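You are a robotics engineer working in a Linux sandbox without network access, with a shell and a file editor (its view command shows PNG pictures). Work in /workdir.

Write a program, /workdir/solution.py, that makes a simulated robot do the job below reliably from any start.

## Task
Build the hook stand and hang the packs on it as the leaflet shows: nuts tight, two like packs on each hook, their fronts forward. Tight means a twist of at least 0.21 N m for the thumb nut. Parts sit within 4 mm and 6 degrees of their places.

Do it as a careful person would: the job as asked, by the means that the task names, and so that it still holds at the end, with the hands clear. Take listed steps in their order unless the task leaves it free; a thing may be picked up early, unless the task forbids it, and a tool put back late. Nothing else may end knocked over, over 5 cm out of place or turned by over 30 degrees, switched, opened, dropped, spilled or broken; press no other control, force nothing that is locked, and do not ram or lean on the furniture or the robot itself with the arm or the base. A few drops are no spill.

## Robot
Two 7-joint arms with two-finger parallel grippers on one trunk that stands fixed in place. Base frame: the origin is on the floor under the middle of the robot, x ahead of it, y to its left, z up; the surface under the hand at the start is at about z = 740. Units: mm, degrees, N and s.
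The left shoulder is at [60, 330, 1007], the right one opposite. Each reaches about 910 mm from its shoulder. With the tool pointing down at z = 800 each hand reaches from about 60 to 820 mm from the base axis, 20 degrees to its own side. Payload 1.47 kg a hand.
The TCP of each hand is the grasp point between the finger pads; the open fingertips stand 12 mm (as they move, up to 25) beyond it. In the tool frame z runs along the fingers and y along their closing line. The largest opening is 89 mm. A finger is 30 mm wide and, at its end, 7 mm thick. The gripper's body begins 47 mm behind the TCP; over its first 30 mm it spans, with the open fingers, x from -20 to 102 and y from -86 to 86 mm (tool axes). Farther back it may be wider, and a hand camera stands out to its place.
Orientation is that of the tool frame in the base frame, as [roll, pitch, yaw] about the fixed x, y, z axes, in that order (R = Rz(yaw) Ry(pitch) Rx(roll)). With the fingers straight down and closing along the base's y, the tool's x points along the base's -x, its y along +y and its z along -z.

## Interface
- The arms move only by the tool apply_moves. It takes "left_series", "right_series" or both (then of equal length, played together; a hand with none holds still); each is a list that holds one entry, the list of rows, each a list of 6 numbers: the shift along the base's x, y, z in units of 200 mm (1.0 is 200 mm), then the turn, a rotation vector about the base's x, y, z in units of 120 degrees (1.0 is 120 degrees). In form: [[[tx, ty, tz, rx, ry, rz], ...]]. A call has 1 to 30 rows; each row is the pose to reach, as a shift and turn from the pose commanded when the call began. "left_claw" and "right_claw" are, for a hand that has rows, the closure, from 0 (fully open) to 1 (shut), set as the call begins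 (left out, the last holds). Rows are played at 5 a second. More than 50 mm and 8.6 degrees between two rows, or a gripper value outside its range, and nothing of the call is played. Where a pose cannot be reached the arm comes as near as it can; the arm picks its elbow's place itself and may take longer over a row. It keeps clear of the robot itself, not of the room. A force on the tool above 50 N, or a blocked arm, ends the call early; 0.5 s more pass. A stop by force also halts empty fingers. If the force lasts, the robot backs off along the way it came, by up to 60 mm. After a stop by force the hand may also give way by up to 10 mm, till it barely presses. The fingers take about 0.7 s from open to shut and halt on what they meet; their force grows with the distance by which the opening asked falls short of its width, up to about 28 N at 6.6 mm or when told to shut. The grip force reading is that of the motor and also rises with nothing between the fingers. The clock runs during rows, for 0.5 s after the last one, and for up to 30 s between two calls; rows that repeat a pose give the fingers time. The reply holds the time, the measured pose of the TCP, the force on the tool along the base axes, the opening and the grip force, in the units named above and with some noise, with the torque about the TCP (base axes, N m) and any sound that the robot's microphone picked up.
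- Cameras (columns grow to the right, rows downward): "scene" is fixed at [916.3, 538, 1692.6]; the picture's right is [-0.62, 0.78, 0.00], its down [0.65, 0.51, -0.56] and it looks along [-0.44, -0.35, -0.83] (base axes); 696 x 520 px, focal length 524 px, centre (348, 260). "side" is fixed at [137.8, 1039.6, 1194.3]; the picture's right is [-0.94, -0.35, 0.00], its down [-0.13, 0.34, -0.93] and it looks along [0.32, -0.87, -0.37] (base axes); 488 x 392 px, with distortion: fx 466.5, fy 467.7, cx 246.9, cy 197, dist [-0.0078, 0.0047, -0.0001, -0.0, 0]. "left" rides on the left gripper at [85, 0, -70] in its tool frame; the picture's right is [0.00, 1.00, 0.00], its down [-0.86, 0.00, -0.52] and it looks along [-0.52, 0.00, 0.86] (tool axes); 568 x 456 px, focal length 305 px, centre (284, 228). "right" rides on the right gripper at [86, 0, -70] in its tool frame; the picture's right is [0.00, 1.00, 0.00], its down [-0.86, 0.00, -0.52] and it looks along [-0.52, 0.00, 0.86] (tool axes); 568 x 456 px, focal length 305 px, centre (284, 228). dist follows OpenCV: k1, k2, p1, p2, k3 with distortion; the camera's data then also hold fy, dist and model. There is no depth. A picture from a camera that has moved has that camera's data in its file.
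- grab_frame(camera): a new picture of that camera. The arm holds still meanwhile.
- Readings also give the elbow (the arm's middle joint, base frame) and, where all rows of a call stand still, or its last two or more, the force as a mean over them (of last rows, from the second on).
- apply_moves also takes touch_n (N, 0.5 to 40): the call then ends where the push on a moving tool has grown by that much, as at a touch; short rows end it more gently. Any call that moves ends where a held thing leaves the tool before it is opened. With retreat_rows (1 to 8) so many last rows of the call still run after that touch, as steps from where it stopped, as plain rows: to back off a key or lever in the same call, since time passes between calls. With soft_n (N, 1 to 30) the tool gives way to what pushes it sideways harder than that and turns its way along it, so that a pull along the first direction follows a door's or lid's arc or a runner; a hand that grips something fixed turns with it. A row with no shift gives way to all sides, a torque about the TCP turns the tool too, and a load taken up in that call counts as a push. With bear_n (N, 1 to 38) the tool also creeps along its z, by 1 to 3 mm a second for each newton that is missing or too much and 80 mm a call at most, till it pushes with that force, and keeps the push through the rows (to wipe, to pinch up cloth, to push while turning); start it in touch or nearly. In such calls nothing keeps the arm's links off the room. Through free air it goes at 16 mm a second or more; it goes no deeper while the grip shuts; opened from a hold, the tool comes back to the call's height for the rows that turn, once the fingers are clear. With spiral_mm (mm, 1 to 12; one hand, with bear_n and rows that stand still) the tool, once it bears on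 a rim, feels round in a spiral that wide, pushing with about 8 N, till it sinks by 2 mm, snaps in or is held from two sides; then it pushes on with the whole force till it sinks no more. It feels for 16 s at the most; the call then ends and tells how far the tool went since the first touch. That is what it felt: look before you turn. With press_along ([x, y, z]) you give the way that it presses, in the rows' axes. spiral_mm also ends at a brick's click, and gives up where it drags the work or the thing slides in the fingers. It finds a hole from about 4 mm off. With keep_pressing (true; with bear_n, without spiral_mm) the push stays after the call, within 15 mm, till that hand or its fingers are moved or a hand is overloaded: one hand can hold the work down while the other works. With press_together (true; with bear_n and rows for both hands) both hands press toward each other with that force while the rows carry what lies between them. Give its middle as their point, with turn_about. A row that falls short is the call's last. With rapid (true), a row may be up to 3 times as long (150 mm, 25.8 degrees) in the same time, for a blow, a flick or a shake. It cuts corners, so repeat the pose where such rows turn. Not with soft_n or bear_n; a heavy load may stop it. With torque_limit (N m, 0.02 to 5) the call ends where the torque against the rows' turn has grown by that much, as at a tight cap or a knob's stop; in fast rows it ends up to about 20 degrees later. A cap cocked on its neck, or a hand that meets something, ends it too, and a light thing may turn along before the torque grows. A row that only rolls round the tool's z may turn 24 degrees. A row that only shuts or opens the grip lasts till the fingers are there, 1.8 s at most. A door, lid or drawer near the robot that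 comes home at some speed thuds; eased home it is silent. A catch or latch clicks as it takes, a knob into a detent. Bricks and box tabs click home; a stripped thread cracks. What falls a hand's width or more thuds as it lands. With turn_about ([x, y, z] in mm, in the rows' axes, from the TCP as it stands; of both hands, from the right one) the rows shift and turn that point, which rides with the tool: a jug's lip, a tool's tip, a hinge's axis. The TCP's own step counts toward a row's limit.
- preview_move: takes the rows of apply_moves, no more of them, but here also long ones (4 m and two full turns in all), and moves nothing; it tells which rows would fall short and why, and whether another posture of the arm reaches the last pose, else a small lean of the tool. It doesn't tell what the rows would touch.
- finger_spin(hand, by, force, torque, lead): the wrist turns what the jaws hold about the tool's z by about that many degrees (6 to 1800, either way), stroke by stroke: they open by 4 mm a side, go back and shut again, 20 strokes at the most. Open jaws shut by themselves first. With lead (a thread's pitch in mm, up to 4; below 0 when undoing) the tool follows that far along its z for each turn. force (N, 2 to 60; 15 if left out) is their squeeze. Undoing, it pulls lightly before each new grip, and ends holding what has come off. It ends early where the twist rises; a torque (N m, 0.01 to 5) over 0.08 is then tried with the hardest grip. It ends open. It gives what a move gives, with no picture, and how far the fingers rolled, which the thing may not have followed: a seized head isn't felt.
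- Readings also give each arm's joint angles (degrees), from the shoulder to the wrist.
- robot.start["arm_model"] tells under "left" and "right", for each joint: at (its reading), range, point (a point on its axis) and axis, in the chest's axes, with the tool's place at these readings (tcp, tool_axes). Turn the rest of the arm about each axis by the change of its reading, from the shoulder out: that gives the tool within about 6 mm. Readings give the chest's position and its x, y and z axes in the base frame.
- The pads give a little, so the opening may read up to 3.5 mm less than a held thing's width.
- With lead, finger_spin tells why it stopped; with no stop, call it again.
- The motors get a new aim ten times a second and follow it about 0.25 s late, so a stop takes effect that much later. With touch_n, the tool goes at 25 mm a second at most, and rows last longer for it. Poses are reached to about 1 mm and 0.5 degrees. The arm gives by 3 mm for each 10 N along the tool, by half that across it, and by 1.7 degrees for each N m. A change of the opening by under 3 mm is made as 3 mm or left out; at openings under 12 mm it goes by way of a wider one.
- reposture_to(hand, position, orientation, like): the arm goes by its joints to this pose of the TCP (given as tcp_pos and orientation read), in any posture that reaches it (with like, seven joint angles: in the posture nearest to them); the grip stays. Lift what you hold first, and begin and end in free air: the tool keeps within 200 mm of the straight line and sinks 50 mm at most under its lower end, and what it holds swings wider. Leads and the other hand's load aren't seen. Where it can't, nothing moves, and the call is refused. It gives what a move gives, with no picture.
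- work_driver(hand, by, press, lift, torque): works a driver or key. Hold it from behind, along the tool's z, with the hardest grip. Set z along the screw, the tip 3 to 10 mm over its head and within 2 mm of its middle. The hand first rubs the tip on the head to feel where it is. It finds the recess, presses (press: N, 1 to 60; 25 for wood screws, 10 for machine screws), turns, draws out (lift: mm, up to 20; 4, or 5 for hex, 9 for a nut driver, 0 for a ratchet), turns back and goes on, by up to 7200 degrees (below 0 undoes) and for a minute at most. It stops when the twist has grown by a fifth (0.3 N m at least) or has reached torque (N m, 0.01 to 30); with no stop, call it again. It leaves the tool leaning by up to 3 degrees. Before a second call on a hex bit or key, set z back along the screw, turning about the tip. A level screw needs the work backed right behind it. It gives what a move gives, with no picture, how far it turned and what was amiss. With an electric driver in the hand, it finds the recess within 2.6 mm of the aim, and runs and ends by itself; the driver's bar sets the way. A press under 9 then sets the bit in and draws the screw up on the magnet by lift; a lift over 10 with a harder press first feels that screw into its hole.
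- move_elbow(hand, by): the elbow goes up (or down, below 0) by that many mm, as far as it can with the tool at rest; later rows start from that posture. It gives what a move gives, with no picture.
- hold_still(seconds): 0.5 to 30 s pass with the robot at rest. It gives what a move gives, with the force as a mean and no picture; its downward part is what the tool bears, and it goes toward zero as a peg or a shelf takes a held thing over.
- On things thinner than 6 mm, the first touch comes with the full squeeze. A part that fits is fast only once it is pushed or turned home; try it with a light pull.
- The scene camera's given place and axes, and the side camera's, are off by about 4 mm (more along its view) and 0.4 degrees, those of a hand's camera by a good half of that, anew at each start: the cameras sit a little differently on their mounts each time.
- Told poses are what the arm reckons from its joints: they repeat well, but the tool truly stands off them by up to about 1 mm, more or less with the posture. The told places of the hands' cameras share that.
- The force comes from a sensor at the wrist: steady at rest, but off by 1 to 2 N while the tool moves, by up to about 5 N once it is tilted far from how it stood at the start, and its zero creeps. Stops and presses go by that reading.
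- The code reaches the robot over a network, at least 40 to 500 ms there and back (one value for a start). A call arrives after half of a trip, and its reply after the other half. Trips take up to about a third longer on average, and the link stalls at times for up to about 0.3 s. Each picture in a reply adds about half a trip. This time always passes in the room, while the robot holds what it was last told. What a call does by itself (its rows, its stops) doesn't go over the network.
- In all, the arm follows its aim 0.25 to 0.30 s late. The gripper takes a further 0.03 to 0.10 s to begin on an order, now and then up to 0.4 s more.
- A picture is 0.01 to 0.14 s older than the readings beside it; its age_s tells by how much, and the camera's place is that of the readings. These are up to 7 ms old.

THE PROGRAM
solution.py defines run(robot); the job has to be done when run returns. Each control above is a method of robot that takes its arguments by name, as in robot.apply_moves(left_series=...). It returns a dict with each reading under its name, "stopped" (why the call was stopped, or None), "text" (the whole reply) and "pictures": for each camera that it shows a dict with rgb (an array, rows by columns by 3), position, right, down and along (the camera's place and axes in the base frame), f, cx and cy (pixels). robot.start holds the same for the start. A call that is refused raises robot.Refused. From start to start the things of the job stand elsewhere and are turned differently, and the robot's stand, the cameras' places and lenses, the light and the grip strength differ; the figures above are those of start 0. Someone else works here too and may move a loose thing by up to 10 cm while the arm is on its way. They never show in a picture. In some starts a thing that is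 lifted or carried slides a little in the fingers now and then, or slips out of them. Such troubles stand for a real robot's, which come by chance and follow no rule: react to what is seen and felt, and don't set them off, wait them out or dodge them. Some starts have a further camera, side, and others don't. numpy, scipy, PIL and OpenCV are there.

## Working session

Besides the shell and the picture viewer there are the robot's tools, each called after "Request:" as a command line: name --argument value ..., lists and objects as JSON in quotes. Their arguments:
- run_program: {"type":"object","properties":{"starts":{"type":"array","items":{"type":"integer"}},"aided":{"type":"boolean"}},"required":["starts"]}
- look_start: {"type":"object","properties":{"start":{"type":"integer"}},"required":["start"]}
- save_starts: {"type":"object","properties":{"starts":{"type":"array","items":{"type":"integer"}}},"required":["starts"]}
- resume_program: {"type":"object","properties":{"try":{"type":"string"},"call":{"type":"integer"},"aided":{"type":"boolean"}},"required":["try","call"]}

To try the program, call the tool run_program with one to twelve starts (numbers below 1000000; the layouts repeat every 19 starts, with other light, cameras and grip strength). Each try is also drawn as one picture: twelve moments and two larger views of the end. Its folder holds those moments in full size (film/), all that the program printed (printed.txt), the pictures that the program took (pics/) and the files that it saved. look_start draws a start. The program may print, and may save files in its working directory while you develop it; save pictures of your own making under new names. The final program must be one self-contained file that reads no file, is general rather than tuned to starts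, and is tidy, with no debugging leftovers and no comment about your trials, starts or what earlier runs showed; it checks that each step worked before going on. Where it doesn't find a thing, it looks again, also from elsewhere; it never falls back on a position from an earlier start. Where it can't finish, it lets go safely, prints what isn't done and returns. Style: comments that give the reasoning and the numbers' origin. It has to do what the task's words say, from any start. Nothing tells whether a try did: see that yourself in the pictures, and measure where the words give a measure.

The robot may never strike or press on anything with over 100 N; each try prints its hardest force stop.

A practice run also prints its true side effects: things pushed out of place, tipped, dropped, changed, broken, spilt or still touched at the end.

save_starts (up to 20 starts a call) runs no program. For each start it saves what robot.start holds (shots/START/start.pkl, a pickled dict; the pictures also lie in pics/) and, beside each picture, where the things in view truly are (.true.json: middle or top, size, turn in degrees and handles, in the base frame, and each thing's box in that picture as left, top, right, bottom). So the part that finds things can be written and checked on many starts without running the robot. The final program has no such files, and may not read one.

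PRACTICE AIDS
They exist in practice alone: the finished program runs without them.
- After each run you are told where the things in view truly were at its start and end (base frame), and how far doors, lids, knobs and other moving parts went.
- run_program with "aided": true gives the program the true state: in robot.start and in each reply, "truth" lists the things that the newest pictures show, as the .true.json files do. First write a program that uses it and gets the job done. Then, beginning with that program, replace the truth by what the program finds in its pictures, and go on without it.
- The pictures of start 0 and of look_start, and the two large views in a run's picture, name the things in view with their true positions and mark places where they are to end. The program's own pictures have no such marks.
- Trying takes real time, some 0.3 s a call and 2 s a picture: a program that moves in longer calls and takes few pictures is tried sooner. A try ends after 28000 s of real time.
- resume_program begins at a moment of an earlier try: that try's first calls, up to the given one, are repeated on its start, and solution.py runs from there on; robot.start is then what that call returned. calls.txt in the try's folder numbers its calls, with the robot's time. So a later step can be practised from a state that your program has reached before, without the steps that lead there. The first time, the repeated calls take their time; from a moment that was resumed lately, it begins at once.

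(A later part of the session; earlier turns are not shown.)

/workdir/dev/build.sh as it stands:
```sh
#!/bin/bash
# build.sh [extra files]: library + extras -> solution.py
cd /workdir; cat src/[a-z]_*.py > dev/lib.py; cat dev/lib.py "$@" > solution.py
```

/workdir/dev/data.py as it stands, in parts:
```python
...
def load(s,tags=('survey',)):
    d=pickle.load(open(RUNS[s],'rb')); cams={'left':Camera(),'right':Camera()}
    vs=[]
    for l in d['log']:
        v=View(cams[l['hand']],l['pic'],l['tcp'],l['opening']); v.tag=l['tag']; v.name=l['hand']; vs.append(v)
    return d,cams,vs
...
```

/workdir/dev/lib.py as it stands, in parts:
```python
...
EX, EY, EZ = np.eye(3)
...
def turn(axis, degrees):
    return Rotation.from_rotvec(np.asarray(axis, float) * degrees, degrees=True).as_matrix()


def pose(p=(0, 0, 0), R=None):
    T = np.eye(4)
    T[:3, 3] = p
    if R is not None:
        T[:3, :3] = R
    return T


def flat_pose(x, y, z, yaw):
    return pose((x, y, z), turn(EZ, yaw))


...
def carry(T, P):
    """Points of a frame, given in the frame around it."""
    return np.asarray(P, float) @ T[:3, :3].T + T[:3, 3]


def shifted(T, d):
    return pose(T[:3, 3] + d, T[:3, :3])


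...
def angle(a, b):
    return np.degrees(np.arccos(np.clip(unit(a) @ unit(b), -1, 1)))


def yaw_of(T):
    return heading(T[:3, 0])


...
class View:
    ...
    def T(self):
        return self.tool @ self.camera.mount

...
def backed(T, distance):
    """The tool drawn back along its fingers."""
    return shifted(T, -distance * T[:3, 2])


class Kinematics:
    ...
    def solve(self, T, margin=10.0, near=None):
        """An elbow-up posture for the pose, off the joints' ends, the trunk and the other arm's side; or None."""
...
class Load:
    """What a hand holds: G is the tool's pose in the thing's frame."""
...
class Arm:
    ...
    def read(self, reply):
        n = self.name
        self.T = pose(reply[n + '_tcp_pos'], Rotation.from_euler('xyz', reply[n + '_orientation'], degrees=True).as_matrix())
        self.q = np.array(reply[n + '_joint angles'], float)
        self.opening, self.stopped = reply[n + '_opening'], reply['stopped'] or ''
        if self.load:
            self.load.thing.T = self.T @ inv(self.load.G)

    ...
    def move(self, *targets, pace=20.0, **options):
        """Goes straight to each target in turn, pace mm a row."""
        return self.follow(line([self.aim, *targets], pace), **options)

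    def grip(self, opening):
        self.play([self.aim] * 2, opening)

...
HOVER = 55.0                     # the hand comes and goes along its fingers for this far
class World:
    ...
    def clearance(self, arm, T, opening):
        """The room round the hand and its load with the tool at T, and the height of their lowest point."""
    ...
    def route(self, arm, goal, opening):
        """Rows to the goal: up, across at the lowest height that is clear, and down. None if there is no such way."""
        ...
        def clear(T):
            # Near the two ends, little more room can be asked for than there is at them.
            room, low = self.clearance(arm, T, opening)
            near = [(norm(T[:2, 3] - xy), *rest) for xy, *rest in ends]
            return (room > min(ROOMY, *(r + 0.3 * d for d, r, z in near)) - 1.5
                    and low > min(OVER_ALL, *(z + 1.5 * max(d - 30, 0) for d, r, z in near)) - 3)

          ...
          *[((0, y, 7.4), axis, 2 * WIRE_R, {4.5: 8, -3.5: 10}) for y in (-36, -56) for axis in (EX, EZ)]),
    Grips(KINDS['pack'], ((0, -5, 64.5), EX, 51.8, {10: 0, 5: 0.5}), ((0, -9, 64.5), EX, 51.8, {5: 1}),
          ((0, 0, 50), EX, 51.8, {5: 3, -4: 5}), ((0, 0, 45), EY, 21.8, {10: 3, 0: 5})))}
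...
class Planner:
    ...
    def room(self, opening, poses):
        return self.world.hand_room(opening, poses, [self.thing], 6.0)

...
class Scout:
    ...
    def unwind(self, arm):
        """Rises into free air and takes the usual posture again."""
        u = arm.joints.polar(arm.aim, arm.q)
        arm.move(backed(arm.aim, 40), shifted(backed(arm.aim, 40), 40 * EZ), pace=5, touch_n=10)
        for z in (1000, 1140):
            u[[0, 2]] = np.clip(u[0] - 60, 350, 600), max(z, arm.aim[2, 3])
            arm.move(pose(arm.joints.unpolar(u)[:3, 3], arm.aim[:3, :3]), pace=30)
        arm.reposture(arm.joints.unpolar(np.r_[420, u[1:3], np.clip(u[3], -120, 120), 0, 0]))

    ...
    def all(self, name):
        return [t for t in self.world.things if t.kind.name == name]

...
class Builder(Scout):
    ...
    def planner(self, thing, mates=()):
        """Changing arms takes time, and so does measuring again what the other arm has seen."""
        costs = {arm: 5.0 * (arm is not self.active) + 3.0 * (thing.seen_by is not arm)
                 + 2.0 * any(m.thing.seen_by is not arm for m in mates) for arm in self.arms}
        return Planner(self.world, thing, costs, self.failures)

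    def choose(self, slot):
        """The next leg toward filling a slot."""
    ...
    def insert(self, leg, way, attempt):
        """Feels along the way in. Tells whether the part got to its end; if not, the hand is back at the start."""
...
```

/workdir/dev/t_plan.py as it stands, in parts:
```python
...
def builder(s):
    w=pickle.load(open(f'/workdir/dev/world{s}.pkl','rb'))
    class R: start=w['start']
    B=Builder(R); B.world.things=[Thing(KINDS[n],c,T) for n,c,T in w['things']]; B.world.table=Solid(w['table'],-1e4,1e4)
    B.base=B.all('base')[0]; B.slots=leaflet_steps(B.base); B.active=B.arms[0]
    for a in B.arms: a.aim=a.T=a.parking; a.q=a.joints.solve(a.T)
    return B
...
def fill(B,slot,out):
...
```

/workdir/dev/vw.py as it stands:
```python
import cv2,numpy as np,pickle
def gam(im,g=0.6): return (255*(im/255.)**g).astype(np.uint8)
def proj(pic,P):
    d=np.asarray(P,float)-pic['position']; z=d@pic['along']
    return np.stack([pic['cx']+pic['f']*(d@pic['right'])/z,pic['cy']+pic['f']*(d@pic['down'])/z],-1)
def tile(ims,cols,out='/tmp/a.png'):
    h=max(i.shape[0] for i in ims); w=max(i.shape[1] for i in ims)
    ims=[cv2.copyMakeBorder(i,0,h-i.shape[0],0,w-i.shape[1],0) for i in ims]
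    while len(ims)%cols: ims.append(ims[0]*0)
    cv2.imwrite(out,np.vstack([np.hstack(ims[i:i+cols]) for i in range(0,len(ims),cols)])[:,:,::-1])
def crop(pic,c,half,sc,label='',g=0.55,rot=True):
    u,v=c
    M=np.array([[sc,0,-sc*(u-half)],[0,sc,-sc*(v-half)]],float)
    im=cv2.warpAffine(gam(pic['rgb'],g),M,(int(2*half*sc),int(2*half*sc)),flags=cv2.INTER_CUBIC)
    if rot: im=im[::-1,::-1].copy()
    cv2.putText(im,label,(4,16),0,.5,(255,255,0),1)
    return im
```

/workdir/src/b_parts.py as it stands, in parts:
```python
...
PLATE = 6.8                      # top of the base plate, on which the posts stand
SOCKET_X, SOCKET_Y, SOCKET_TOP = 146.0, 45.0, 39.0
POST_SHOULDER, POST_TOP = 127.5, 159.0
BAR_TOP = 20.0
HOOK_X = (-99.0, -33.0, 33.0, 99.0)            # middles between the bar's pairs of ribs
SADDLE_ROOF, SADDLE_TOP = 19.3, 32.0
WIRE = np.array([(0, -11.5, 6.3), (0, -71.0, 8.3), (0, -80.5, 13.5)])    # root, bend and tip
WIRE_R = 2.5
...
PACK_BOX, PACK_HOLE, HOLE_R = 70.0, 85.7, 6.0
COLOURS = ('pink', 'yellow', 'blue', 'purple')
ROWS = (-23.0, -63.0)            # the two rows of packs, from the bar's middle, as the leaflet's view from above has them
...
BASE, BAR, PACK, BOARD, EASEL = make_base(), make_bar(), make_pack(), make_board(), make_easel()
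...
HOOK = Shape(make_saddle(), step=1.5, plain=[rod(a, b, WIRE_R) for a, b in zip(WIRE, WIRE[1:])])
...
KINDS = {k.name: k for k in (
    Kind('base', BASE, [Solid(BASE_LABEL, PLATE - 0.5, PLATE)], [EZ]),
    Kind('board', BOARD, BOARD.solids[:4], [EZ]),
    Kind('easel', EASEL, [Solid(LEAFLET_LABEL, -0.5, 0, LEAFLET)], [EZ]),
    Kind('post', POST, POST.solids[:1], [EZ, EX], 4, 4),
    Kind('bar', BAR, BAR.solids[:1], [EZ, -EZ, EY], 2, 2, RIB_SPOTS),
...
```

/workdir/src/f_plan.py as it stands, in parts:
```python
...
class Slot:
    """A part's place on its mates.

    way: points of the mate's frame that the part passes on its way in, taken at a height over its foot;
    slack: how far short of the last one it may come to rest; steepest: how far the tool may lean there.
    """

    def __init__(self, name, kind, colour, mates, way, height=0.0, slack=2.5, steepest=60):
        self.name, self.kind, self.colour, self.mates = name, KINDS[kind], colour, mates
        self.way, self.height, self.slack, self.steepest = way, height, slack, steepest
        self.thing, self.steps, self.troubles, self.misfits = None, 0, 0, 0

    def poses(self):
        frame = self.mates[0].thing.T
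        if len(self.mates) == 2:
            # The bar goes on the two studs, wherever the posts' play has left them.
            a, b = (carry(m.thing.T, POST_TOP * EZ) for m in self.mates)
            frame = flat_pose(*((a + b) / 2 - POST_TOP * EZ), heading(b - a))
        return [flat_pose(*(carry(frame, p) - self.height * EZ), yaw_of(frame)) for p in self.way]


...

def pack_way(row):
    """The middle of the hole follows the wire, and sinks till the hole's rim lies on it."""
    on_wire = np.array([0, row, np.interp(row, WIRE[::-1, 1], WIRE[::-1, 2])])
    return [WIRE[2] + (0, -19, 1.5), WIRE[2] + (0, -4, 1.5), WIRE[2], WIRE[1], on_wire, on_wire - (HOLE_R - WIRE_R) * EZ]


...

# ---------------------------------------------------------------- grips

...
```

```bash
cd /workdir && cat dev/mock.py && (timeout 500 python3 dev/mock.py 0 > /tmp/m0.txt 2>&1 &) ; cat > dev/t_12.py <<'EOF'
import sys; sys.path.insert(0,'/workdir/dev')
from t_plan import *
s=int(sys.argv[1]); B=builder(s); out=[]
for slot in B.slots:
    if slot.name==sys.argv[2]: break
    if not fill(B,slot,out): break
print(out)
print('base',B.base.T[:3,3].round(),yaw_of(B.base.T))
for t in B.world.things: print(t,t.T[:3,3].round(),round(yaw_of(t.T)),t.slot and t.slot.name)
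thing=[t for t in B.all('pack') if t.colour==slot.colour and not t.slot][0]
P=B.planner(thing,slot.mates)
poses=slot.poses()
for i,g in enumerate(P.grips.all):
    tool=poses[-1]@g.G
    tilt=angle(tool[:3,2],-EZ)
    if tilt<31 and g.width>50 and g.cost<0.6:
        for arm in B.arms:
            qs=[arm.joints.solve(T@g.G,0) for T in (poses[0],poses[-1])]
            if all(q is not None for q in qs):
                print(arm.name,np.round(g.G[:3,3],1),np.round(g.G[:3,2],2),np.round(g.G[0,1]),qs[1].round(),round(P.room(g.width,[tool]),1),arm.joints.solve(backed(tool,HOVER),6) is not None)
EOF
python3 dev/t_12.py 12 "back pink pack"
```

```text
"""offline stand-in for the robot: flat-shaded pictures, no real physics. usage: mock.py layout [slip prob] [seed]"""
import os; os.environ['OMP_NUM_THREADS']=os.environ['OPENBLAS_NUM_THREADS']='1'
import sys,pickle,time; sys.path.insert(0,'/workdir/dev')
from lib import *
import lib
cv2.setNumThreads(1)
TAB=np.array([120,112,95.])
def hue(h,d,b=0): return TAB*np.exp(np.array([d*np.cos(np.radians(h)),0,d*np.sin(np.radians(h))])+b)
COL={k:hue(v[0],.65,-.25) for k,v in HUES.items()}
COL.update(wood=TAB*np.exp([.2,0,-.15])*.8,grey=TAB*np.exp([0,0,.15])*1.3,dark=np.array([25,25,27.]),white=TAB*np.exp([0,0,.12])*1.6)
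def painted(t):
    n=t.kind.name; S=t.shape.solids
    if n=='base': return [(s,COL['white']*.85) for s in S]+[(Solid(BASE_LABEL,PLATE-.5,PLATE+.03),COL['green'])]+[(box(x-10.4,x+10.4,34.6,55.4,38,39.03),COL['white']*.45) for x in (-146,146)]
    if n=='easel': return [(S[0],COL['white']),(Solid(LEAFLET_LABEL,-.5,.3,LEAFLET),COL['green']),(Solid(rectangle(22,181,17,85.5),-.5,.1,LEAFLET),COL['white']*.7)]
    if n=='bar': return [(S[0],COL['green'])]+[(s,COL['white']) for s in S[1:]]
    if n=='hook': return [(s,COL['dark']) for s in S[:3]]+[(s,COL['white']*1.2) for s in S[3:]]
    if n=='pack': return [(s,COL[t.colour]) for s in S]+[(box(-25.9,25.9,10,10.95,0,70),COL['white']),(rod((0,-1.03,PACK_HOLE),(0,1.03,PACK_HOLE),6),TAB)]
    return [(s,COL[t.colour]) for s in S]
class Refused(Exception): pass
class Mock:
    Refused=Refused
    def __init__(s,layout,slip=0,seed=0):
        w=pickle.load(open(f'/workdir/dev/world{layout}.pkl','rb')); s.start=w['start']; s.rng=np.random.default_rng(seed); s.slip=slip
        s.W=World(); s.W.things=[Thing(KINDS[n],c,T) for n,c,T in w['things']]; s.table=Solid(w['table'],700,740)
        s.paint={t:painted(t) for t in s.W.things}
        s.arms={n:Arm(s,n) for n in ('left','right')}; s.held={n:None for n in s.arms}; s.t=0; s.pics=0; s.calls=0; s.hits=0
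        s.base=[t for t in s.W.things if t.shape is BASE][0]; s.slots=leaflet_steps(s.base); s.doom=None; s.moves=0
        s.uv=np.stack(np.meshgrid(np.arange(568.),np.arange(456.)),-1); s.d=np.concatenate([(s.uv-(283.5,227.5))/305,np.ones((456,568,1))],-1).astype(np.float32)
        s.noise=s.rng.normal(0,1.2,(456,568,3)).astype(np.float32)
    def reply(s,stopped=None):
        r=dict(stopped=stopped,text='',t=s.t); s.calls+=1
        for n,a in s.arms.items():
            r[n+'_tcp_pos']=a.T[:3,3].copy(); r[n+'_orientation']=Rotation.from_matrix(a.T[:3,:3]).as_euler('xyz',degrees=True); r[n+'_joint angles']=a.q; r[n+'_opening']=a.opening
        return r
    def grab_frame(s,camera):
        a=s.arms[camera]; C=a.T@MOUNT; o=C[:3,3]; rays=s.d@C[:3,:3].T.astype(np.float32); s.pics+=1; s.t+=.3
        z=np.full((456,568),1e9,np.float32); im=np.empty((456,568,3),np.float32); im[:]=(70,50,20)
        items=[(s.table,TAB,np.eye(4))]+[(so,c,t.T) for t in s.W.things for so,c in s.paint[t]]+[(so,np.array([18,18,18.]),a.T) for so in hand_shape(a.opening)[1].solids]
        for so,c,T in items:
            q=carry(inv(C)@T,so.V)
            if q[:,2].max()<5: continue
            if q[:,2].min()<5: x0,y0,x1,y1=0,0,568,456
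            else:
                uv=q[:,:2]/q[:,2:]*305+(283.5,227.5); x0,y0=np.maximum(uv.min(0).astype(int)-1,0); x1,y1=np.minimum(uv.max(0).astype(int)+2,(568,456))
                if x1<=x0 or y1<=y0: continue
            N=(so.N@T[:3,:3].T).astype(np.float32); room=(so.D-so.N@carry(inv(T),o)).astype(np.float32)
            R=rays[y0:y1,x0:x1]; near=np.zeros(R.shape[:2],np.float32); far=near+1e9; sh=near.copy()
            for n,r in zip(N,room):
                rate=R@n+np.float32(1e-12); t=r/rate; m=(rate<0)&(t>near); near[m]=t[m]; sh[m]=.78+.22*n[2]+.14*n[0]+.07*n[1]
                np.minimum(far,np.where(rate>0,t,1e9),out=far)
            m=(near<far)&(near>0)&(near<z[y0:y1,x0:x1]); z[y0:y1,x0:x1][m]=near[m]; im[y0:y1,x0:x1][m]=sh[m][:,None]*c
        rgb=np.clip(cv2.GaussianBlur(im,(0,0),.7)+s.noise,0,255).astype(np.uint8); s.last=rgb
        return dict(pictures={camera:dict(rgb=rgb,f=305.,cx=284,cy=228,right=C[:3,0],down=C[:3,1],along=C[:3,2])})
    def seat(s,t):
        for sl in s.slots:
            if sl.kind is t.kind and all(m.thing for m in sl.mates) and sl.thing in (None,t):
                P=sl.poses()[-1]; d=(carry(t.T,(0,0,sl.height))-carry(P,(0,0,sl.height)))
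                if norm(d[:2])<(12 if t.shape is PACK else 2.5) and tilt_of(t.T)<6 and -5<d[2]<12: return sl,P
        return None,None
    def fall(s,t,wild):
        xy=t.middle[:2]
        for k in range(300):
            R=max((R@S[:3,:3] for R in t.kind.rests for S in t.kind.twins),key=lambda R:R[2]@t.T[2,:3])
            R=from_rotvec(unit(np.cross(t.T[:3,:3]@R[2],EZ))*angle(t.T[:3,:3]@R[2],EZ))@t.T[:3,:3]
            if wild: R=turn(EZ,s.rng.uniform(0,360) if t.shape is not BAR else yaw_of(t.T)+s.rng.normal(0,10+k))@t.kind.rests[s.rng.integers(len(t.kind.rests))]
            p=xy+(s.rng.normal(0,15+k,2) if wild else 0); T=t.kind.resting(R,p,level_under(np.r_[p,0],s.W.things)+.02)
            if not wild or (s.W.gap(t.shape,[T],[t])>-.01 and s.table.distance(np.r_[p,720])<-19): break
        if not wild and apart(T,t.T)[0]>3: print('   ## released from a height',t,np.round(apart(T,t.T),1))
        t.T=T
    def claw(s,n,w):
        a=s.arms[n]
        if s.held[n]:
            t,G,width=s.held[n]
            if w<width: return
            s.held[n]=None; s.doom=None; sl,P=s.seat(t)
            if sl:
                sl.thing=t; t.slot=sl; t.T=min((t.T@S for S in t.kind.alike),key=lambda S:apart(S,P)[1])
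                if t.shape is not PACK: t.T=P
            else: s.fall(t,False)
        else:
            tip=fingertip(w)
            g=np.stack(np.meshgrid(np.arange(-15,15.1,2),np.arange(tip-43,tip,2)),-1).reshape(-1,2)
            for t in s.W.things:
                if not t.kind.loose or norm(t.middle-a.T[:3,3])>200 or w>=a.opening: continue
                y=np.arange(-a.opening/2,a.opening/2,.4); P=np.stack(np.broadcast_arrays(g[:,None,0],y[None],g[:,None,1]),-1)
                ins=(t.shape.distance(carry(inv(t.T)@a.T,P))<0).any(0)
                if ins.any() and np.ptp(y[ins])>w:
                    t.T=shifted(t.T,-a.T[:3,1]*(y[ins].min()+y[ins].max())/2); a.opening=np.ptp(y[ins]); s.held[n]=(t,inv(t.T)@a.T,a.opening); s.asked=w
                    if t.slot: t.slot.thing=None; t.slot=None
                    s.doom=s.rng.integers(5,30) if s.rng.random()<s.slip else None
                    return
        a.opening=w
    def apply_moves(s,touch_n=None,**k):
        n='left' if 'left_series' in k else 'right'; a=s.arms[n]; rows=k[n+'_series'][0]; assert 1<=len(rows)<=30
        if n+'_claw' in k: s.claw(n,(1-k[n+'_claw'])*89)
        A=prev=a.aim; s.t+=.8; stop=None; hit=False
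        for r in rows:
            T=pose(A[:3,3]+np.array(r[:3])*200,from_rotvec(np.array(r[3:])*120)@A[:3,:3]); d,w=apart(T,prev); prev=T
            if d>50 or w>8.6: raise Refused(f'row {d} {w}')
            s.t+=max(.2,d/25) if touch_n else .2
            q=a.joints.solve(T,-4,a.q)
            if q is None and abs(a.q[2])<30: print('   ## out of reach',n,T[:3,3].round(),a.q.round())
            a.q=a.q if q is None else q; a.aim=a.T=T; t=None
            if s.held[n]:
                t,G,_=s.held[n]; t.T=T@inv(G); sl,P=s.seat(t)
                up=(P[2,3]+(6 if t.shape is NUT else 0)-t.T[2,3]) if sl else level_under(t.middle,s.W.things)-lowest(t.shape,t.T)
                if up>0:
                    a.T=shifted(T,up*EZ); t.T=a.T@inv(G)
                    if up>3.3 and touch_n: a.aim=a.T; stop='force on the tool changed'; break
                elif not touch_n and d>10 and s.W.gap(t.shape,[t.T],[t])<-1 and not hit: print('   ## load hits',t,t.T[:3,3].round()); hit=True; s.hits+=1
                if s.doom is not None:
                    s.doom-=1
                    if s.doom<0: s.held[n]=s.doom=None; s.fall(t,True); a.opening=s.asked; stop='the held thing left the tool'; print('   ## slip',t,t.middle.round(),'up',t.T[2,:3].round(1)); break
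            room=s.W.hand_room(a.opening,[a.T],[t])
            if room<-.3 and not hit: print('   ## hand hits',n,round(room,1),a.T[:3,3].round()); hit=True; s.hits+=1
            if s.slip and not s.held[n] and s.moves<2 and s.rng.random()<.004:
                c=min((t for t in s.W.things if t.kind.loose and not t.slot and t.shape is not POST),key=lambda t:norm(t.middle-T[:3,3]),default=None)
                if c and norm(c.middle-T[:3,3])>130:
                    S=turned(shifted(c.T,np.r_[s.rng.uniform(-70,70,2),0]),turn(EZ,s.rng.uniform(-40,40)),c.middle)
                    if s.W.gap(c.shape,[S],[c])>10 and s.table.distance(np.r_[S[:2,3],720])<-19: c.T=S; s.moves+=1; print('   ## moved',c)
        return s.reply(stop)
    def reposture_to(s,hand,position,orientation,like=None):
        a=s.arms[hand]; a.aim=a.T=pose(position,Rotation.from_euler('xyz',orientation,degrees=True).as_matrix()); a.q=np.array(like); s.t+=5; return s.reply()
    def finger_spin(s,hand,**k):
        a=s.arms[hand]; s.claw(hand,41); a.aim=a.T=shifted(a.T,-6*EZ); s.t+=150; return s.reply('the twist at the wrist rose to the torque asked for')
if __name__=='__main__':
    m=Mock(int(sys.argv[1]),float(sys.argv[2]) if len(sys.argv)>2 else 0,int(sys.argv[3]) if len(sys.argv)>3 else 0)
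    tr=Builder.transfer
    def transfer(self,leg):
        a,b=leg.thing.T@leg.before@leg.grip.G,leg.goal.poses()[-1]@leg.after@leg.grip.G
        print(f"[{m.t:.0f}s cpu {time.process_time():.0f}] {leg.arm.name} {leg.thing} -> {getattr(leg.goal,'name','spot')} cost {leg.cost:.1f} tilts {angle(a[:3,2],-EZ):.0f} {angle(b[:3,2],-EZ):.0f}",flush=True); tr(self,leg)
    Builder.transfer=transfer
    lib.print=lambda *a: None if (' sits ' in a[0] and float(a[0].split(' sits ')[1].split()[0])<1.5) or a[0].startswith('review') else print(*a,flush=True)
    try: run(m)
    finally: cv2.imwrite('/tmp/mock.png',m.last[...,::-1])
    print('layout',sys.argv[1:],'sim',round(m.t),'pics',m.pics,'calls',m.calls,'cpu',round(time.process_time()),'hits',m.hits,'filled',sum(sl.thing is not None and sl.thing.colour==sl.colour for sl in m.slots))
['Lo22[45/45](4s)', 'Lo3', 'Lb11[15/15]', 'Ln>spot4', 'Rn12', 'Ln9', 'Rh13[2/0](6s)', 'Rh8[7/8]', 'Rh12[14/15]', 'Lh15']
base [698. -66. 737.] 109.7132842634026
board [706. 266. 740.] -90 None
post [ 705. -218.  744.] 110 left post
post [606.  57. 744.] 110 right post
base [698. -66. 737.] 110 base
bar [655. -81. 871.] 110 crossbar
easel [ 849. -144.  740.] -85 None
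pink pack [ 610. -472.  740.] -28 None
pink pack [ 483. -273.  740.] -149 None
yellow pack [ 453. -374.  739.] -107 None
yellow pack [ 664. -287.  740.] -178 None
blue pack [ 490. -222.  740.] 0 None
blue pack [ 715. -607.  740.] 103 None
purple pack [ 447. -612.  740.] 57 None
purple pack [ 766. -431.  740.] -86 None
nut [ 705. -218.  891.] 110 left nut
nut [606.  57. 891.] 110 right nut
hook [644. -50. 872.] 110 hook 3
hook [622.  12. 872.] 110 hook 4
hook [ 689. -174.  872.] 110 hook 1
hook [ 666. -112.  872.] 110 hook 2
right [ 0.   1.2 75.2] [ 0.   -0.5  -0.87] 1.0 [ 14.  29.   1. 107.  10.  14. 165.] -13.8 True
right [ 0.   3.7 79.5] [ 0.   -0.5  -0.87] 1.0 [ 14.  28.   1. 108.  10.  14. 165.] -10.6 True
right [ 0.   1.2 75.2] [ 0.   -0.5  -0.87] -1.0 [ 14.  29.   1. 107.  10.  14. -15.] -13.8 True
right [ 0.   3.7 79.5] [ 0.   -0.5  -0.87] -1.0 [ 14.  28.   1. 108.  10.  14. -15.] -10.6 True
right [ 0.  -0.3 75.9] [ 0.   -0.38 -0.92] 1.0 [ 14.  31.   0. 100.   5.  27. 170.] -11.1 False
right [ 0.   1.6 80.5] [ 0.   -0.38 -0.92] 1.0 [ 14.  30.   0. 100.   5.  27. 170.] -10.9 False
right [ 0.  -0.3 75.9] [ 0.   -0.38 -0.92] -1.0 [ 14.  31.   0. 100.   5.  27. -10.] -11.1 True
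right [ 0.   1.6 80.5] [ 0.   -0.38 -0.92] -1.0 [ 14.  30.   0. 100.   5.  27. -10.] -10.9 True
right [ 0.  -1.8 76.4] [ 0.   -0.26 -0.97] 1.0 [ 14.  35.   0.  90.   2.  40. 172.] -13.8 False
right [ 0.  -0.5 81.2] [ 0.   -0.26 -0.97] 1.0 [ 14.  34.   0.  91.   2.  40. 172.] -12.7 False
right [ 0.  -1.8 76.4] [ 0.   -0.26 -0.97] -1.0 [14. 35.  0. 90.  2. 40. -8.] -13.8 True
right [ 0.  -0.5 81.2] [ 0.   -0.26 -0.97] -1.0 [14. 34.  0. 91.  2. 40. -8.] -12.7 True
```

```bash
cd /workdir && python3 - <<'EOF'
p='src/f_plan.py'; s=open(p).read()
s=s.replace('''    way: points of the mate's frame that the part passes on its way in, taken at a height over its foot;
    slack: how far short of the last one it may come to rest; steepest: how far the tool may lean there.
    """

    def __init__(self, name, kind, colour, mates, way, height=0.0, slack=2.5, steepest=60):
        self.name, self.kind, self.colour, self.mates = name, KINDS[kind], colour, mates
        self.way, self.height, self.slack, self.steepest = way, height, slack, steepest
''','''    way: the poses in the mate's frame that the part passes on its way in;
    slack: how far short of the last one it may come to rest; steepest: how far the tool may lean there.
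    """

    def __init__(self, name, kind, colour, mates, way, slack=2.5, steepest=60):
        self.name, self.kind, self.colour, self.mates = name, KINDS[kind], colour, mates
        self.way, self.slack, self.steepest = way, slack, steepest
''')
s=s.replace('''        return [flat_pose(*(carry(frame, p) - self.height * EZ), yaw_of(frame)) for p in self.way]
''','''        return [flat_pose(*carry(frame, P[:3, 3]), yaw_of(frame)) @ pose(R=P[:3, :3]) for P in self.way]
''')
old=s[s.index('def pack_way'):s.index('# ---------------------------------------------------------------- grips')]
new='''def way_down(x, y, *heights):
    return [pose((x, y, z)) for z in heights]


def pack_way(row, lean):
    """The middle of the hole follows the wire, and sinks till the hole's rim lies on it. The pack comes leaning back."""
    on_wire = np.array([0, row, np.interp(row, WIRE[::-1, 1], WIRE[::-1, 2])])
    holes = [WIRE[2] + (0, -19, 1.5), WIRE[2] + (0, -4, 1.5), WIRE[2], WIRE[1], on_wire, on_wire - (HOLE_R - WIRE_R) * EZ]
    return [pose(p, turn(EX, -lean * share)) @ pose(-PACK_HOLE * EZ) for p, share in zip(holes, (1, 0.7, 0.6, 0.4, 0, 0))]


def leaflet_steps(base):
    """The slots in the leaflet's order: base, posts, bar, nuts, hooks, back row, front row."""
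    ground = Slot('base', 'base', 'green', [], [])
    ground.thing, base.slot, base.placed = base, ground, True
    posts = [Slot(f'{side} post', 'post', 'grey', [ground], way_down(x, SOCKET_Y, SOCKET_TOP + 14, PLATE), slack=10)
             for side, x in (('left', -SOCKET_X), ('right', SOCKET_X))]
    bar = Slot('crossbar', 'bar', 'green', posts, way_down(0, 0, POST_TOP + 14, POST_SHOULDER), slack=5)
    # The thread takes the nut 6 mm over the bar; beside the stud it would stop at 11.5.
    nuts = [Slot(post.name.replace('post', 'nut'), 'nut', 'dark', [post], way_down(0, 0, POST_TOP + 14, POST_SHOULDER + BAR_TOP),
                 slack=8.5, steepest=4) for post in posts]
    hooks = [Slot(f'hook {i + 1}', 'hook', 'dark', [bar], way_down(x, 0, BAR_TOP + 17, BAR_TOP - SADDLE_ROOF))
             for i, x in enumerate(HOOK_X)]
    # Where the wires point away from the robot, the arm only reaches round their tips with the hand leaning toward it.
    lean = 16 * max(-base.T[0, 1], 0)
    packs = [Slot(f'{name} {colour} pack', 'pack', colour, [hook], pack_way(row, lean), slack=3.0)
             for name, row in zip(('back', 'front'), ROWS) for colour, hook in zip(COLOURS, hooks)]
    return posts + [bar] + nuts + hooks + packs


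'''
s=s.replace(old,new)
open(p,'w').write(s)
p='dev/mock.py'; s=open(p).read()
s=s.replace("d=(carry(t.T,(0,0,sl.height))-carry(P,(0,0,sl.height)))","h=PACK_HOLE if t.shape is PACK else SADDLE_ROOF if t.shape is HOOK else 0; d=(carry(t.T,(0,0,h))-carry(P,(0,0,h)))")
open(p,'w').write(s)
EOF
grep -n "\.height" src/*.py; bash dev/build.sh; python3 dev/t_plan.py 12 9 17 18; cat /tmp/m0.txt
```

```text
12 Lo22[45/45](3s) Lo3 Lb11[15/15] Ln>spot4 Rn12 Ln9 Rh13[2/0](5s) Rh8[7/8] Rh12[14/15](2s) Lh15 Rp12(3s) Rp11(2s) Rp8(2s) Rp11(2s) Rp5[7/8] FAIL:front yellow pack(3s)
9 Lo7 Lo3 Lb5 Ln>spot22[30/30](4s) Rn13 Ln>spot33[53/38] Ln2 Lh6 Lh6 Lh6 Lh9 Rp13 Rp9 Rp9 Rp>spot9[7/8](7s) Rp7(2s) Rp4 Rp7 Rp7 Rp>spot5[7/8](6s) Rp4
17 Lo5 Lo4 Lb5 Ln6 Ln>spot5[2/0] Rn12 Rh8 Lh13 Lh7[7/7] Lh>spot13(5s) Lh2 Lp10 Lp7(2s) Lp7[1/0] Rp15 Rp5 Rp10 Rp9 Rp10[8/7]
18 Lo11[22/22] Lo3 Lb6[2/0] Rn14 Ln9 Lh9[15/15](2s) Lh5 Lh5 Lh7 Rp13 Rp9 Rp9 Rp9(2s) Rp4 Rp7 Rp8 Rp>spot3(7s) Rp4
[119s cpu 52] left post -> left post cost 0.1 tilts 0 0
[156s cpu 54] left post -> right post cost 0.2 tilts 0 0
[192s cpu 56] left bar -> crossbar cost 2.1 tilts 0 0
[227s cpu 60] left nut -> left nut cost 2.2 tilts 0 0
[407s cpu 62] left nut -> right nut cost 2.7 tilts 0 0
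[593s cpu 65] left hook -> hook 1 cost 2.3 tilts 0 0
[630s cpu 67] left hook -> hook 2 cost 2.5 tilts 0 0
[664s cpu 70] left hook -> hook 3 cost 4.6 tilts 8 8
[703s cpu 75] left hook -> spot cost 10.0 tilts 8 8
[744s cpu 81] right hook -> spot cost 26.5 tilts 37 52
[782s cpu 83] right hook -> hook 4 cost 2.7 tilts 0 0
[825s cpu 89] right pink pack -> back pink pack cost 3.3 tilts 0 0
Setback: the right arm finds no way.
[875s cpu 94] right pink pack -> back pink pack cost 3.7 tilts 8 8
Setback: the right arm finds no way.
[926s cpu 102] right pink pack -> back pink pack cost 8.2 tilts 8 8
Setback: the right arm finds no way.
[975s cpu 114] right pink pack -> back pink pack cost 8.5 tilts 8 8
Setback: the right arm finds no way.
[1023s cpu 126] right pink pack -> back pink pack cost 10.5 tilts 30 30
Setback: the right arm finds no way.
[1077s cpu 139] right pink pack -> back pink pack cost 10.5 tilts 30 30
Setback: the right arm finds no way.
   ## out of reach right [ 474. -259. 1310.] [ 10.  14.  -0.  38.  -0. 128.  10.]
   ## out of reach right [ 474. -259. 1315.] [ 10.  14.  -0.  38.  -0. 128.  10.]
   ## out of reach right [ 474. -259. 1320.] [ 10.  14.  -0.  38.  -0. 128.  10.]
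   ## out of reach right [ 474. -259. 1325.] [ 10.  14.  -0.  38.  -0. 128.  10.]
   ## out of reach right [ 474. -259. 1330.] [ 10.  14.  -0.  38.  -0. 128.  10.]
   ## out of reach right [ 474. -259. 1335.] [ 10.  14.  -0.  38.  -0. 128.  10.]
   ## out of reach right [ 474. -259. 1340.] [ 10.  14.  -0.  38.  -0. 128.  10.]
   ## out of reach right [ 474. -259. 1345.] [ 10.  14.  -0.  38.  -0. 128.  10.]
   ## out of reach right [ 474. -259. 1350.] [ 10.  14.  -0.  38.  -0. 128.  10.]
   ## out of reach right [ 474. -259. 1355.] [ 10.  14.  -0.  38.  -0. 128.  10.]
   ## out of reach right [ 474. -259. 1360.] [ 10.  14.  -0.  38.  -0. 128.  10.]
   ## out of reach right [ 474. -259. 1365.] [ 10.  14.  -0.  38.  -0. 128.  10.]
   ## out of reach right [ 474. -259. 1370.] [ 10.  14.  -0.  38.  -0. 128.  10.]
   ## out of reach right [ 474. -259. 1375.] [ 10.  14.  -0.  38.  -0. 128.  10.]
   ## out of reach right [ 474. -259. 1380.] [ 10.  14.  -0.  38.  -0. 128.  10.]
   ## out of reach right [ 474. -259. 1380.] [ 10.  14.  -0.  38.  -0. 128.  10.]
   ## out of reach right [ 455. -262. 1380.] [ 10.  14.  -0.  38.  -0. 128.  10.]
   ## out of reach right [ 435. -266. 1380.] [ 10.  14.  -0.  38.  -0. 128.  10.]
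   ## out of reach right [ 415. -269. 1380.] [ 10.  14.  -0.  38.  -0. 128.  10.]
   ## out of reach right [ 415. -269. 1380.] [ 10.  14.  -0.  38.  -0. 128.  10.]
   ## out of reach right [ 405. -271. 1380.] [ 10.  14.  -0.  38.  -0. 128.  10.]
   ## out of reach right [ 405. -271. 1380.] [ 10.  14.  -0.  38.  -0. 128.  10.]
Traceback (most recent call last):
  File "/workdir/dev/mock.py", line 134, in <module>
    try: run(m)
         ~~~^^^
  File "/workdir/dev/lib.py", line 1973, in run
    return
  File "/workdir/dev/lib.py", line 1962, in build
    return [s for s in self.slots if not (s.thing and s.thing.placed)]
                                 ^^^^^^^^^^^^^^^^^^^^^^^^^^^^^^^^^^^^^
  File "/workdir/dev/lib.py", line 1928, in attempt
    self.lay_down(arm)
    ^^^^^^^^^^
  File "/workdir/dev/lib.py", line 1921, in tidy_up
    return self.examine(leg.arm, thing, then)
    ^^^^^^^^^^^^^^^^^^
  File "/workdir/dev/lib.py", line 1880, in lay_down
    self.examine(arm, thing)
        ^^^^^^^^^^^^^^^^^^^^
  File "/workdir/dev/lib.py", line 1510, in go
    if arm is not self.active:
               ^^^^^^^^^^^^^^^
  File "/workdir/dev/lib.py", line 1102, in route
    a, b = k.polar(arm.aim, arm.q), k.polar(goal, q)
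           ~~~~~~~^^^^^^^^^^^^^^^^
  File "/workdir/dev/lib.py", line 938, in polar
    a, last = heading(d), 0 if q is None else self.sense * q[6]
                                                           ~^^^
IndexError: too many indices for array: array is 0-dimensional, but 1 were indexed
```

```bash
cd /workdir && cat > dev/t_route.py <<'EOF'
import sys; sys.path.insert(0,'/workdir/dev')
from t_plan import *
s=int(sys.argv[1]); B=builder(s); out=[]
for slot in B.slots:
    if slot.name==sys.argv[2]: break
    if not fill(B,slot,out): break
leg=B.choose(slot); arm=leg.arm
tool=leg.thing.T@leg.before@leg.grip.G
arm.aim=arm.T=shifted(tool,leg.away[-1]); arm.q=arm.joints.solve(arm.aim)
arm.load=Load(leg.thing,leg.grip.G,leg.grip.width)
goal=slot.poses()[0]@leg.after@leg.grip.G
W=B.world
print(arm.aim[:3,3],goal[:3,3],W.clearance(arm,arm.aim,51),W.clearance(arm,goal,51))
for dz in range(0,160,10): print(dz,np.round(W.clearance(arm,shifted(goal,dz*EZ),51),1))
r=W.route(arm,goal,51); print(r and len(r))
EOF
python3 dev/t_route.py 0 "back pink pack"; python3 dev/t_12.py 12 "front yellow pack" | tail -32
```

```text
[ 516.22723775 -309.82787995  863.83913969] [392.08766884 141.71074431 883.14018241] (15.0, np.float64(781.9999555953457)) (np.float64(10.30000000000004), np.float64(801.3010001476435))
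0 [ 10.3 801.3]
10 [  5.4 811.3]
20 [  6.9 821.3]
30 [  6.9 831.3]
40 [  6.9 841.3]
50 [  6.9 851.3]
60 [  6.9 861.3]
70 [  6.9 871.3]
80 [  5.4 881.3]
90 [  7.4 891.3]
100 [ 13.6 901.3]
110 [ 15.  911.3]
120 [ 15.  921.3]
130 [ 15.  931.3]
140 [ 15.  941.3]
150 [ 15.  951.3]
None
post [606.  57. 744.] 110 right post
base [698. -66. 737.] 110 base
bar [655. -81. 871.] 110 crossbar
easel [ 849. -144.  740.] -85 None
pink pack [ 710. -166.  789.] 110 back pink pack
pink pack [ 748. -153.  791.] 110 front pink pack
yellow pack [ 453. -374.  739.] -107 None
yellow pack [ 688. -104.  789.] 110 back yellow pack
blue pack [666. -42. 789.] 110 back blue pack
blue pack [ 715. -607.  740.] 103 None
purple pack [644.  20. 789.] 110 back purple pack
purple pack [ 766. -431.  740.] -86 None
nut [ 705. -218.  891.] 110 left nut
nut [606.  57. 891.] 110 right nut
hook [644. -50. 872.] 110 hook 3
hook [622.  12. 872.] 110 hook 4
hook [ 689. -174.  872.] 110 hook 1
hook [ 666. -112.  872.] 110 hook 2
right [ 0.  -5.  76.8] [ 0.  0. -1.] -1.0 [20. 63. -0. 36. -0. 81.  0.] 1.1 False
right [ 0.  -5.  81.8] [ 0.  0. -1.] -1.0 [20. 64. -0. 33. -0. 83.  0.] 2.5 False
left [ 0.   1.2 75.2] [ 0.   -0.5  -0.87] 1.0 [  39.   70.   -1.   32.  -27.   65. -112.] -3.3 True
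left [ 0.   3.7 79.5] [ 0.   -0.5  -0.87] 1.0 [  39.   69.   -1.   33.  -28.   64. -112.] -2.8 True
left [ 0.   1.2 75.2] [ 0.   -0.5  -0.87] -1.0 [ 39.  70.  -1.  32. -27.  65.  68.] -3.3 True
right [ 0.   1.2 75.2] [ 0.   -0.5  -0.87] -1.0 [20. 35. -0. 97. -0. 18.  0.] -3.3 True
left [ 0.   3.7 79.5] [ 0.   -0.5  -0.87] -1.0 [ 39.  69.  -1.  33. -28.  64.  68.] -2.8 True
right [ 0.   3.7 79.5] [ 0.   -0.5  -0.87] -1.0 [20. 34. -0. 98. -0. 18.  0.] -2.8 True
right [ 0.  -0.3 75.9] [ 0.   -0.38 -0.92] -1.0 [20. 38. -0. 89. -0. 31.  0.] 1.1 True
right [ 0.   1.6 80.5] [ 0.   -0.38 -0.92] -1.0 [20. 37. -0. 89. -0. 31.  0.] 1.1 True
right [ 0.  -1.8 76.4] [ 0.   -0.26 -0.97] -1.0 [20. 42. -0. 77. -0. 45.  0.] 1.1 True
right [ 0.  -0.5 81.2] [ 0.   -0.26 -0.97] -1.0 [20. 42. -0. 78. -0. 46.  0.] 1.1 True
right [ 0.  -3.4 76.7] [ 0.   -0.13 -0.99] -1.0 [20. 49. -0. 63. -0. 61.  0.] 1.1 True
right [ 0.  -2.7 81.7] [ 0.   -0.13 -0.99] -1.0 [20. 49. -0. 63. -0. 61.  0.] 1.1 True
```

```bash
cd /workdir && python3 - <<'EOF'
p='src/f_plan.py'; s=open(p).read()
s=s.replace("*(r + 0.3 * d for d, r, z in near)","*(min(r, 7) + 0.3 * d for d, r, z in near)")
s=s.replace("WIRE[2] + (0, -19, 1.5)","WIRE[2] + (0, -23, 1.5)")
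s=s.replace("{10: 0, 5: 0.5})","{10: 0, 5: 0.5, 3: 3})")
open(p,'w').write(s)
p='src/g_scout.py'; s=open(p).read()
s=s.replace('''        arm.move(backed(arm.aim, 40), shifted(backed(arm.aim, 40), 40 * EZ), pace=5, touch_n=10)
        for z in (1000, 1140):
            u[[0, 2]] = np.clip(u[0] - 60, 350, 600), max(z, arm.aim[2, 3])
''','''        if arm.aim[2, 3] < 1000:
            arm.move(backed(arm.aim, 40), shifted(backed(arm.aim, 40), 40 * EZ), pace=5, touch_n=10)
        for z in (1000, 1140):
            u[[0, 2]] = np.clip(u[0] - 60, 350, 600), np.clip(arm.aim[2, 3], z, 1140)
''')
open(p,'w').write(s)
EOF
bash dev/build.sh; cp dev/lib.py /tmp/lib_snapshot.py; (timeout 570 python3 dev/mock.py 0 > /tmp/m0.txt 2>&1 &  timeout 570 python3 dev/mock.py 12 > /tmp/m12.txt 2>&1; wait); cat /tmp/m0.txt /tmp/m12.txt
```

```text
[119s cpu 47] left post -> left post cost 0.1 tilts 0 0
[155s cpu 49] left post -> right post cost 0.2 tilts 0 0
[191s cpu 52] left bar -> crossbar cost 2.1 tilts 0 0
[225s cpu 54] left nut -> left nut cost 2.2 tilts 0 0
[405s cpu 57] left nut -> right nut cost 2.7 tilts 0 0
[591s cpu 59] left hook -> hook 1 cost 2.4 tilts 0 0
[628s cpu 61] left hook -> hook 2 cost 2.5 tilts 0 0
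[662s cpu 63] left hook -> hook 3 cost 4.6 tilts 8 8
[701s cpu 69] left hook -> spot cost 10.0 tilts 8 8
[742s cpu 75] right hook -> spot cost 26.5 tilts 37 52
[780s cpu 78] right hook -> hook 4 cost 2.8 tilts 0 0
[824s cpu 83] right pink pack -> back pink pack cost 3.4 tilts 0 0
[875s cpu 90] right yellow pack -> back yellow pack cost 4.1 tilts 0 0
[939s cpu 100] right blue pack -> back blue pack cost 4.4 tilts 0 0
[991s cpu 107] right purple pack -> back purple pack cost 4.8 tilts 0 0
[1039s cpu 112] right pink pack -> front pink pack cost 0.6 tilts 0 0
[1080s cpu 116] right yellow pack -> front yellow pack cost 4.2 tilts 0 0
[1119s cpu 119] right blue pack -> front blue pack cost 5.1 tilts 0 0
[1154s cpu 124] right purple pack -> front purple pack cost 5.2 tilts 0 0
The stand is built and all packs hang on it.
layout ['0'] sim 1215 pics 152 calls 322 cpu 128 hits 0 filled 17
[142s cpu 57] left post -> left post cost 16.9 tilts 45 45
   ## released from a height post [4.5 4. ]
The left post sits 3.9 mm and 0.7 degrees off its place.
The left post sits 10.0 mm and 29.1 degrees off its place.
[209s cpu 63] right post -> left post cost 0.2 tilts 0 0
Setback: the post or a neighbour has moved.
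The post is not where it was.
Setback: the left post is not to be seen in its place.
The post is not where it was.
Setback: the post has to be sought.
The post is not where it was.
Setback: the post has to be sought.
   ## hand hits right -1.2 [ 665. -238.  910.]
   ## hand hits right -1.6 [ 637. -183.  876.]
   ## hand hits right -1.5 [ 654. -195.  871.]
[360s cpu 103] left post -> left post cost 17.4 tilts 45 45
   ## load hits post [ 704. -218.  850.]
   ## released from a height post [4.5 4. ]
The left post sits 3.9 mm and 0.7 degrees off its place.
The post is not where it was.
Setback: the left post is not to be seen in its place.
Setback: there was no part for the left post.
Setback: there was no part for the left post.
Setback: there was no part for the left post.
Setback: there was no part for the left post.
Setback: there was no part for the left post.
Setback: there was no part for the left post.
Setback: there was no part for the left post.
The post is not where it was.
Setback: the post has to be sought.
Stopped: the left post cannot be put in place.
Not done: left post, right post, crossbar, left nut, right nut, hook 1, hook 2, hook 3, hook 4, back pink pack, back yellow pack, back blue pack, back purple pack, front pink pack, front yellow pack, front blue pack, front purple pack.
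layout ['12'] sim 1067 pics 248 calls 324 cpu 200 hits 4 filled 0
```

```bash
cd /workdir && cat dev/data.py | head -60; ls runs/011_start0 | head; ls runs/011_start0/pics | head -5; head -5 runs/011_start0/calls.txt; python3 -c "
import json;d=json.load(open('shots/0/pics/000_scene.true.json'));print(str(d)[:1500])" || ls shots/0 shots/0/pics
```

```text
import sys,pickle,glob,os
sys.path.insert(0,'/workdir/dev')
from lib import *
import lib
from vw import gam,tile
RUNS={int(f.split('start')[1].split('/')[0]):f for f in glob.glob('/workdir/runs/00[89]_start*/survey.pkl')}
def load(s,tags=('survey',)):
    d=pickle.load(open(RUNS[s],'rb')); cams={'left':Camera(),'right':Camera()}
    vs=[]
    for l in d['log']:
        v=View(cams[l['hand']],l['pic'],l['tcp'],l['opening']); v.tag=l['tag']; v.name=l['hand']; vs.append(v)
    return d,cams,vs
def truthT(t):
    h=t['size'][2]
    T=flat_pose(t['centre'][0],t['centre'][1],t['foot_top_z'][0],t['yaw'])
    return T@pose((0,36,0)) if 'saddle' in t['name'] else T
def calib(d,cams,vs):
    B=truthT([t for t in d['truth'] if 'base' in t['name']][0])
    out={}
    for n in cams:
        out[n]=calibrate(cams[n],[v for v in vs if v.name==n and v.tag!='odd' and len(v.edge_points(BASE,B))>80],B)
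    return out
def ortho(vs,z,x0=150,x1=1150,y0=-850,y1=750,step=2.):
    X,Y=np.meshgrid(np.arange(x1,x0,-step),np.arange(y1,y0,-step),indexing='ij'); P=np.stack([X,Y,np.full_like(X,z)],-1)
    st=[]
    for v in vs:
        uv=v.project(P); im=sample(v.rgb,uv).astype(np.float32)
        ok=((uv>3)&(uv<v.size-3)).all(-1)&((uv[...,1]<265)|((abs(uv[...,0]-284)<105)&(uv[...,1]<430)))
        im[~ok]=np.nan; st.append(im)
    import warnings; warnings.simplefilter('ignore')
    return np.nan_to_num(np.nanmedian(st,0)).astype(np.uint8)
def overlay(v,items,half=None,c=None,sc=2,label='',g=.6):
    im=gam(v.rgb,g); H,W=im.shape[:2]
    if half is None: M=np.array([[sc,0,(sc-1)/2],[0,sc,(sc-1)/2]],float); size=(int(W*sc),int(H*sc))
    else:
        u=v.project(np.asarray(c,float)); M=np.array([[sc,0,-sc*(u[0]-half)],[0,sc,-sc*(u[1]-half)]],float); size=(int(2*half*sc),)*2
    im=cv2.warpAffine(im,M,size,flags=cv2.INTER_CUBIC)
    for shape,T in items:
        i=v.edge_points(shape,T)
        for p in v.project(carry(T,shape.P[i]))@M[:,:2].T+M[:,2]:
            cv2.circle(im,(int(round(p[0]*16)),int(round(p[1]*16))),10,(255,0,0),-1,cv2.LINE_AA,4)
    cv2.putText(im,label,(4,16),0,.5,(255,255,0),1)
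    return im
def dims(make,x0,T,vs,free=None,reaches=(8,6,4,3,2,2)):
    x=np.array(x0,float)
    for reach in reaches:
        S=make(x); rows=[];off=[];W=[]
        alt=[make(x+1e-3*e) for e in np.eye(len(x))]
        for v in vs:
            i=v.edge_points(S,T)
            if len(i)<4: continue
            P,rate,o,w=v.edge_terms(S,T,(),reach)
            rows.append(np.array([((a.P[i]-S.P[i])@T[:3,:3].T*rate).sum(1)/1e-3 if len(a.P)==len(S.P) else 0*o for a in alt]).T); off.append(o); W.append(w)
        x+=robust_step(np.vstack(rows),np.concatenate(off),np.concatenate(W),reach/4,np.full(len(x),.3),np.zeros(len(x)))
    return x

COL={'hair tie':'pink','hair clip':'yellow','shower':'blue','hair net':'purple'}
def ready(s,mounts=True):
    d,c,vs=load(s)
    if mounts:
calls.txt
film
film.png
pics
printed.txt
solution.py
000_left.json
000_left.png
000_right.json
000_right.png
000_scene.json
1 2.4 s reposture_to
2 7.6 s reposture_to
3 10.4 s apply_moves
4 11.5 s apply_moves
5 12.6 s apply_moves
{'time_s': 0.0, 'things': [{'name': 'hook stand base', 'centre': [447.0, 38.0, 759.0], 'size': [324.0, 140.0, 39.0], 'yaw': -94.0, 'tilt': 0, 'foot_top_z': [740.0, 779.0], 'box': [232, 193, 380, 311]}, {'name': 'square post', 'centre': [555.0, 450.0, 827.0], 'size': [16.0, 16.0, 159.0], 'yaw': -90.0, 'tilt': 0, 'foot_top_z': [748.0, 907.0], 'box': [430, 360, 452, 398]}, {'name': 'square post', 'centre': [555.0, 380.0, 827.0], 'size': [16.0, 16.0, 159.0], 'yaw': -90.0, 'tilt': 0, 'foot_top_z': [748.0, 907.0], 'box': [399, 335, 416, 375]}, {'name': 'crossbar', 'centre': [303.0, 8.0, 752.0], 'size': [308.0, 16.0, 24.0], 'yaw': 83.0, 'tilt': 0, 'foot_top_z': [740.0, 764.0], 'box': [289, 162, 385, 243]}, {'name': 'saddle hook', 'centre': [393.0, 506.0, 756.0], 'size': [20.0, 95.0,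 32.0], 'yaw': 62.0, 'tilt': 0, 'foot_top_z': [740.0, 772.0], 'box': [485, 332, 531, 359]}, {'name': 'hair tie pack', 'centre': [525.0, -310.0, 789.0], 'size': [52.0, 22.0, 98.0], 'yaw': -88.0, 'tilt': 0, 'foot_top_z': [740.0, 838.0], 'box': [153, 163, 184, 201]}, {'name': 'hair tie pack', 'centre': [579.0, -237.0, 789.0], 'size': [52.0, 22.0, 98.0], 'yaw': -169.0, 'tilt': 0, 'foot_top_z': [740.0, 838.0], 'box': [156, 191, 186, 234]}, {'name': 'saddle hook', 'centre': [275.0, 373.0, 787.0], 'size': [20.0, 95.0, 32.0], 'yaw': 128.0, 'tilt': 90, 'foot_top_z': [740.0, 835.0], 'box': [470, 252, 486, 282]}, {'name': 'hair clip pack', 'centre': [408.0, -336.0, 789.0], 'size': [52.0, 22.0, 98.0], 'yaw': -56.0, '
```

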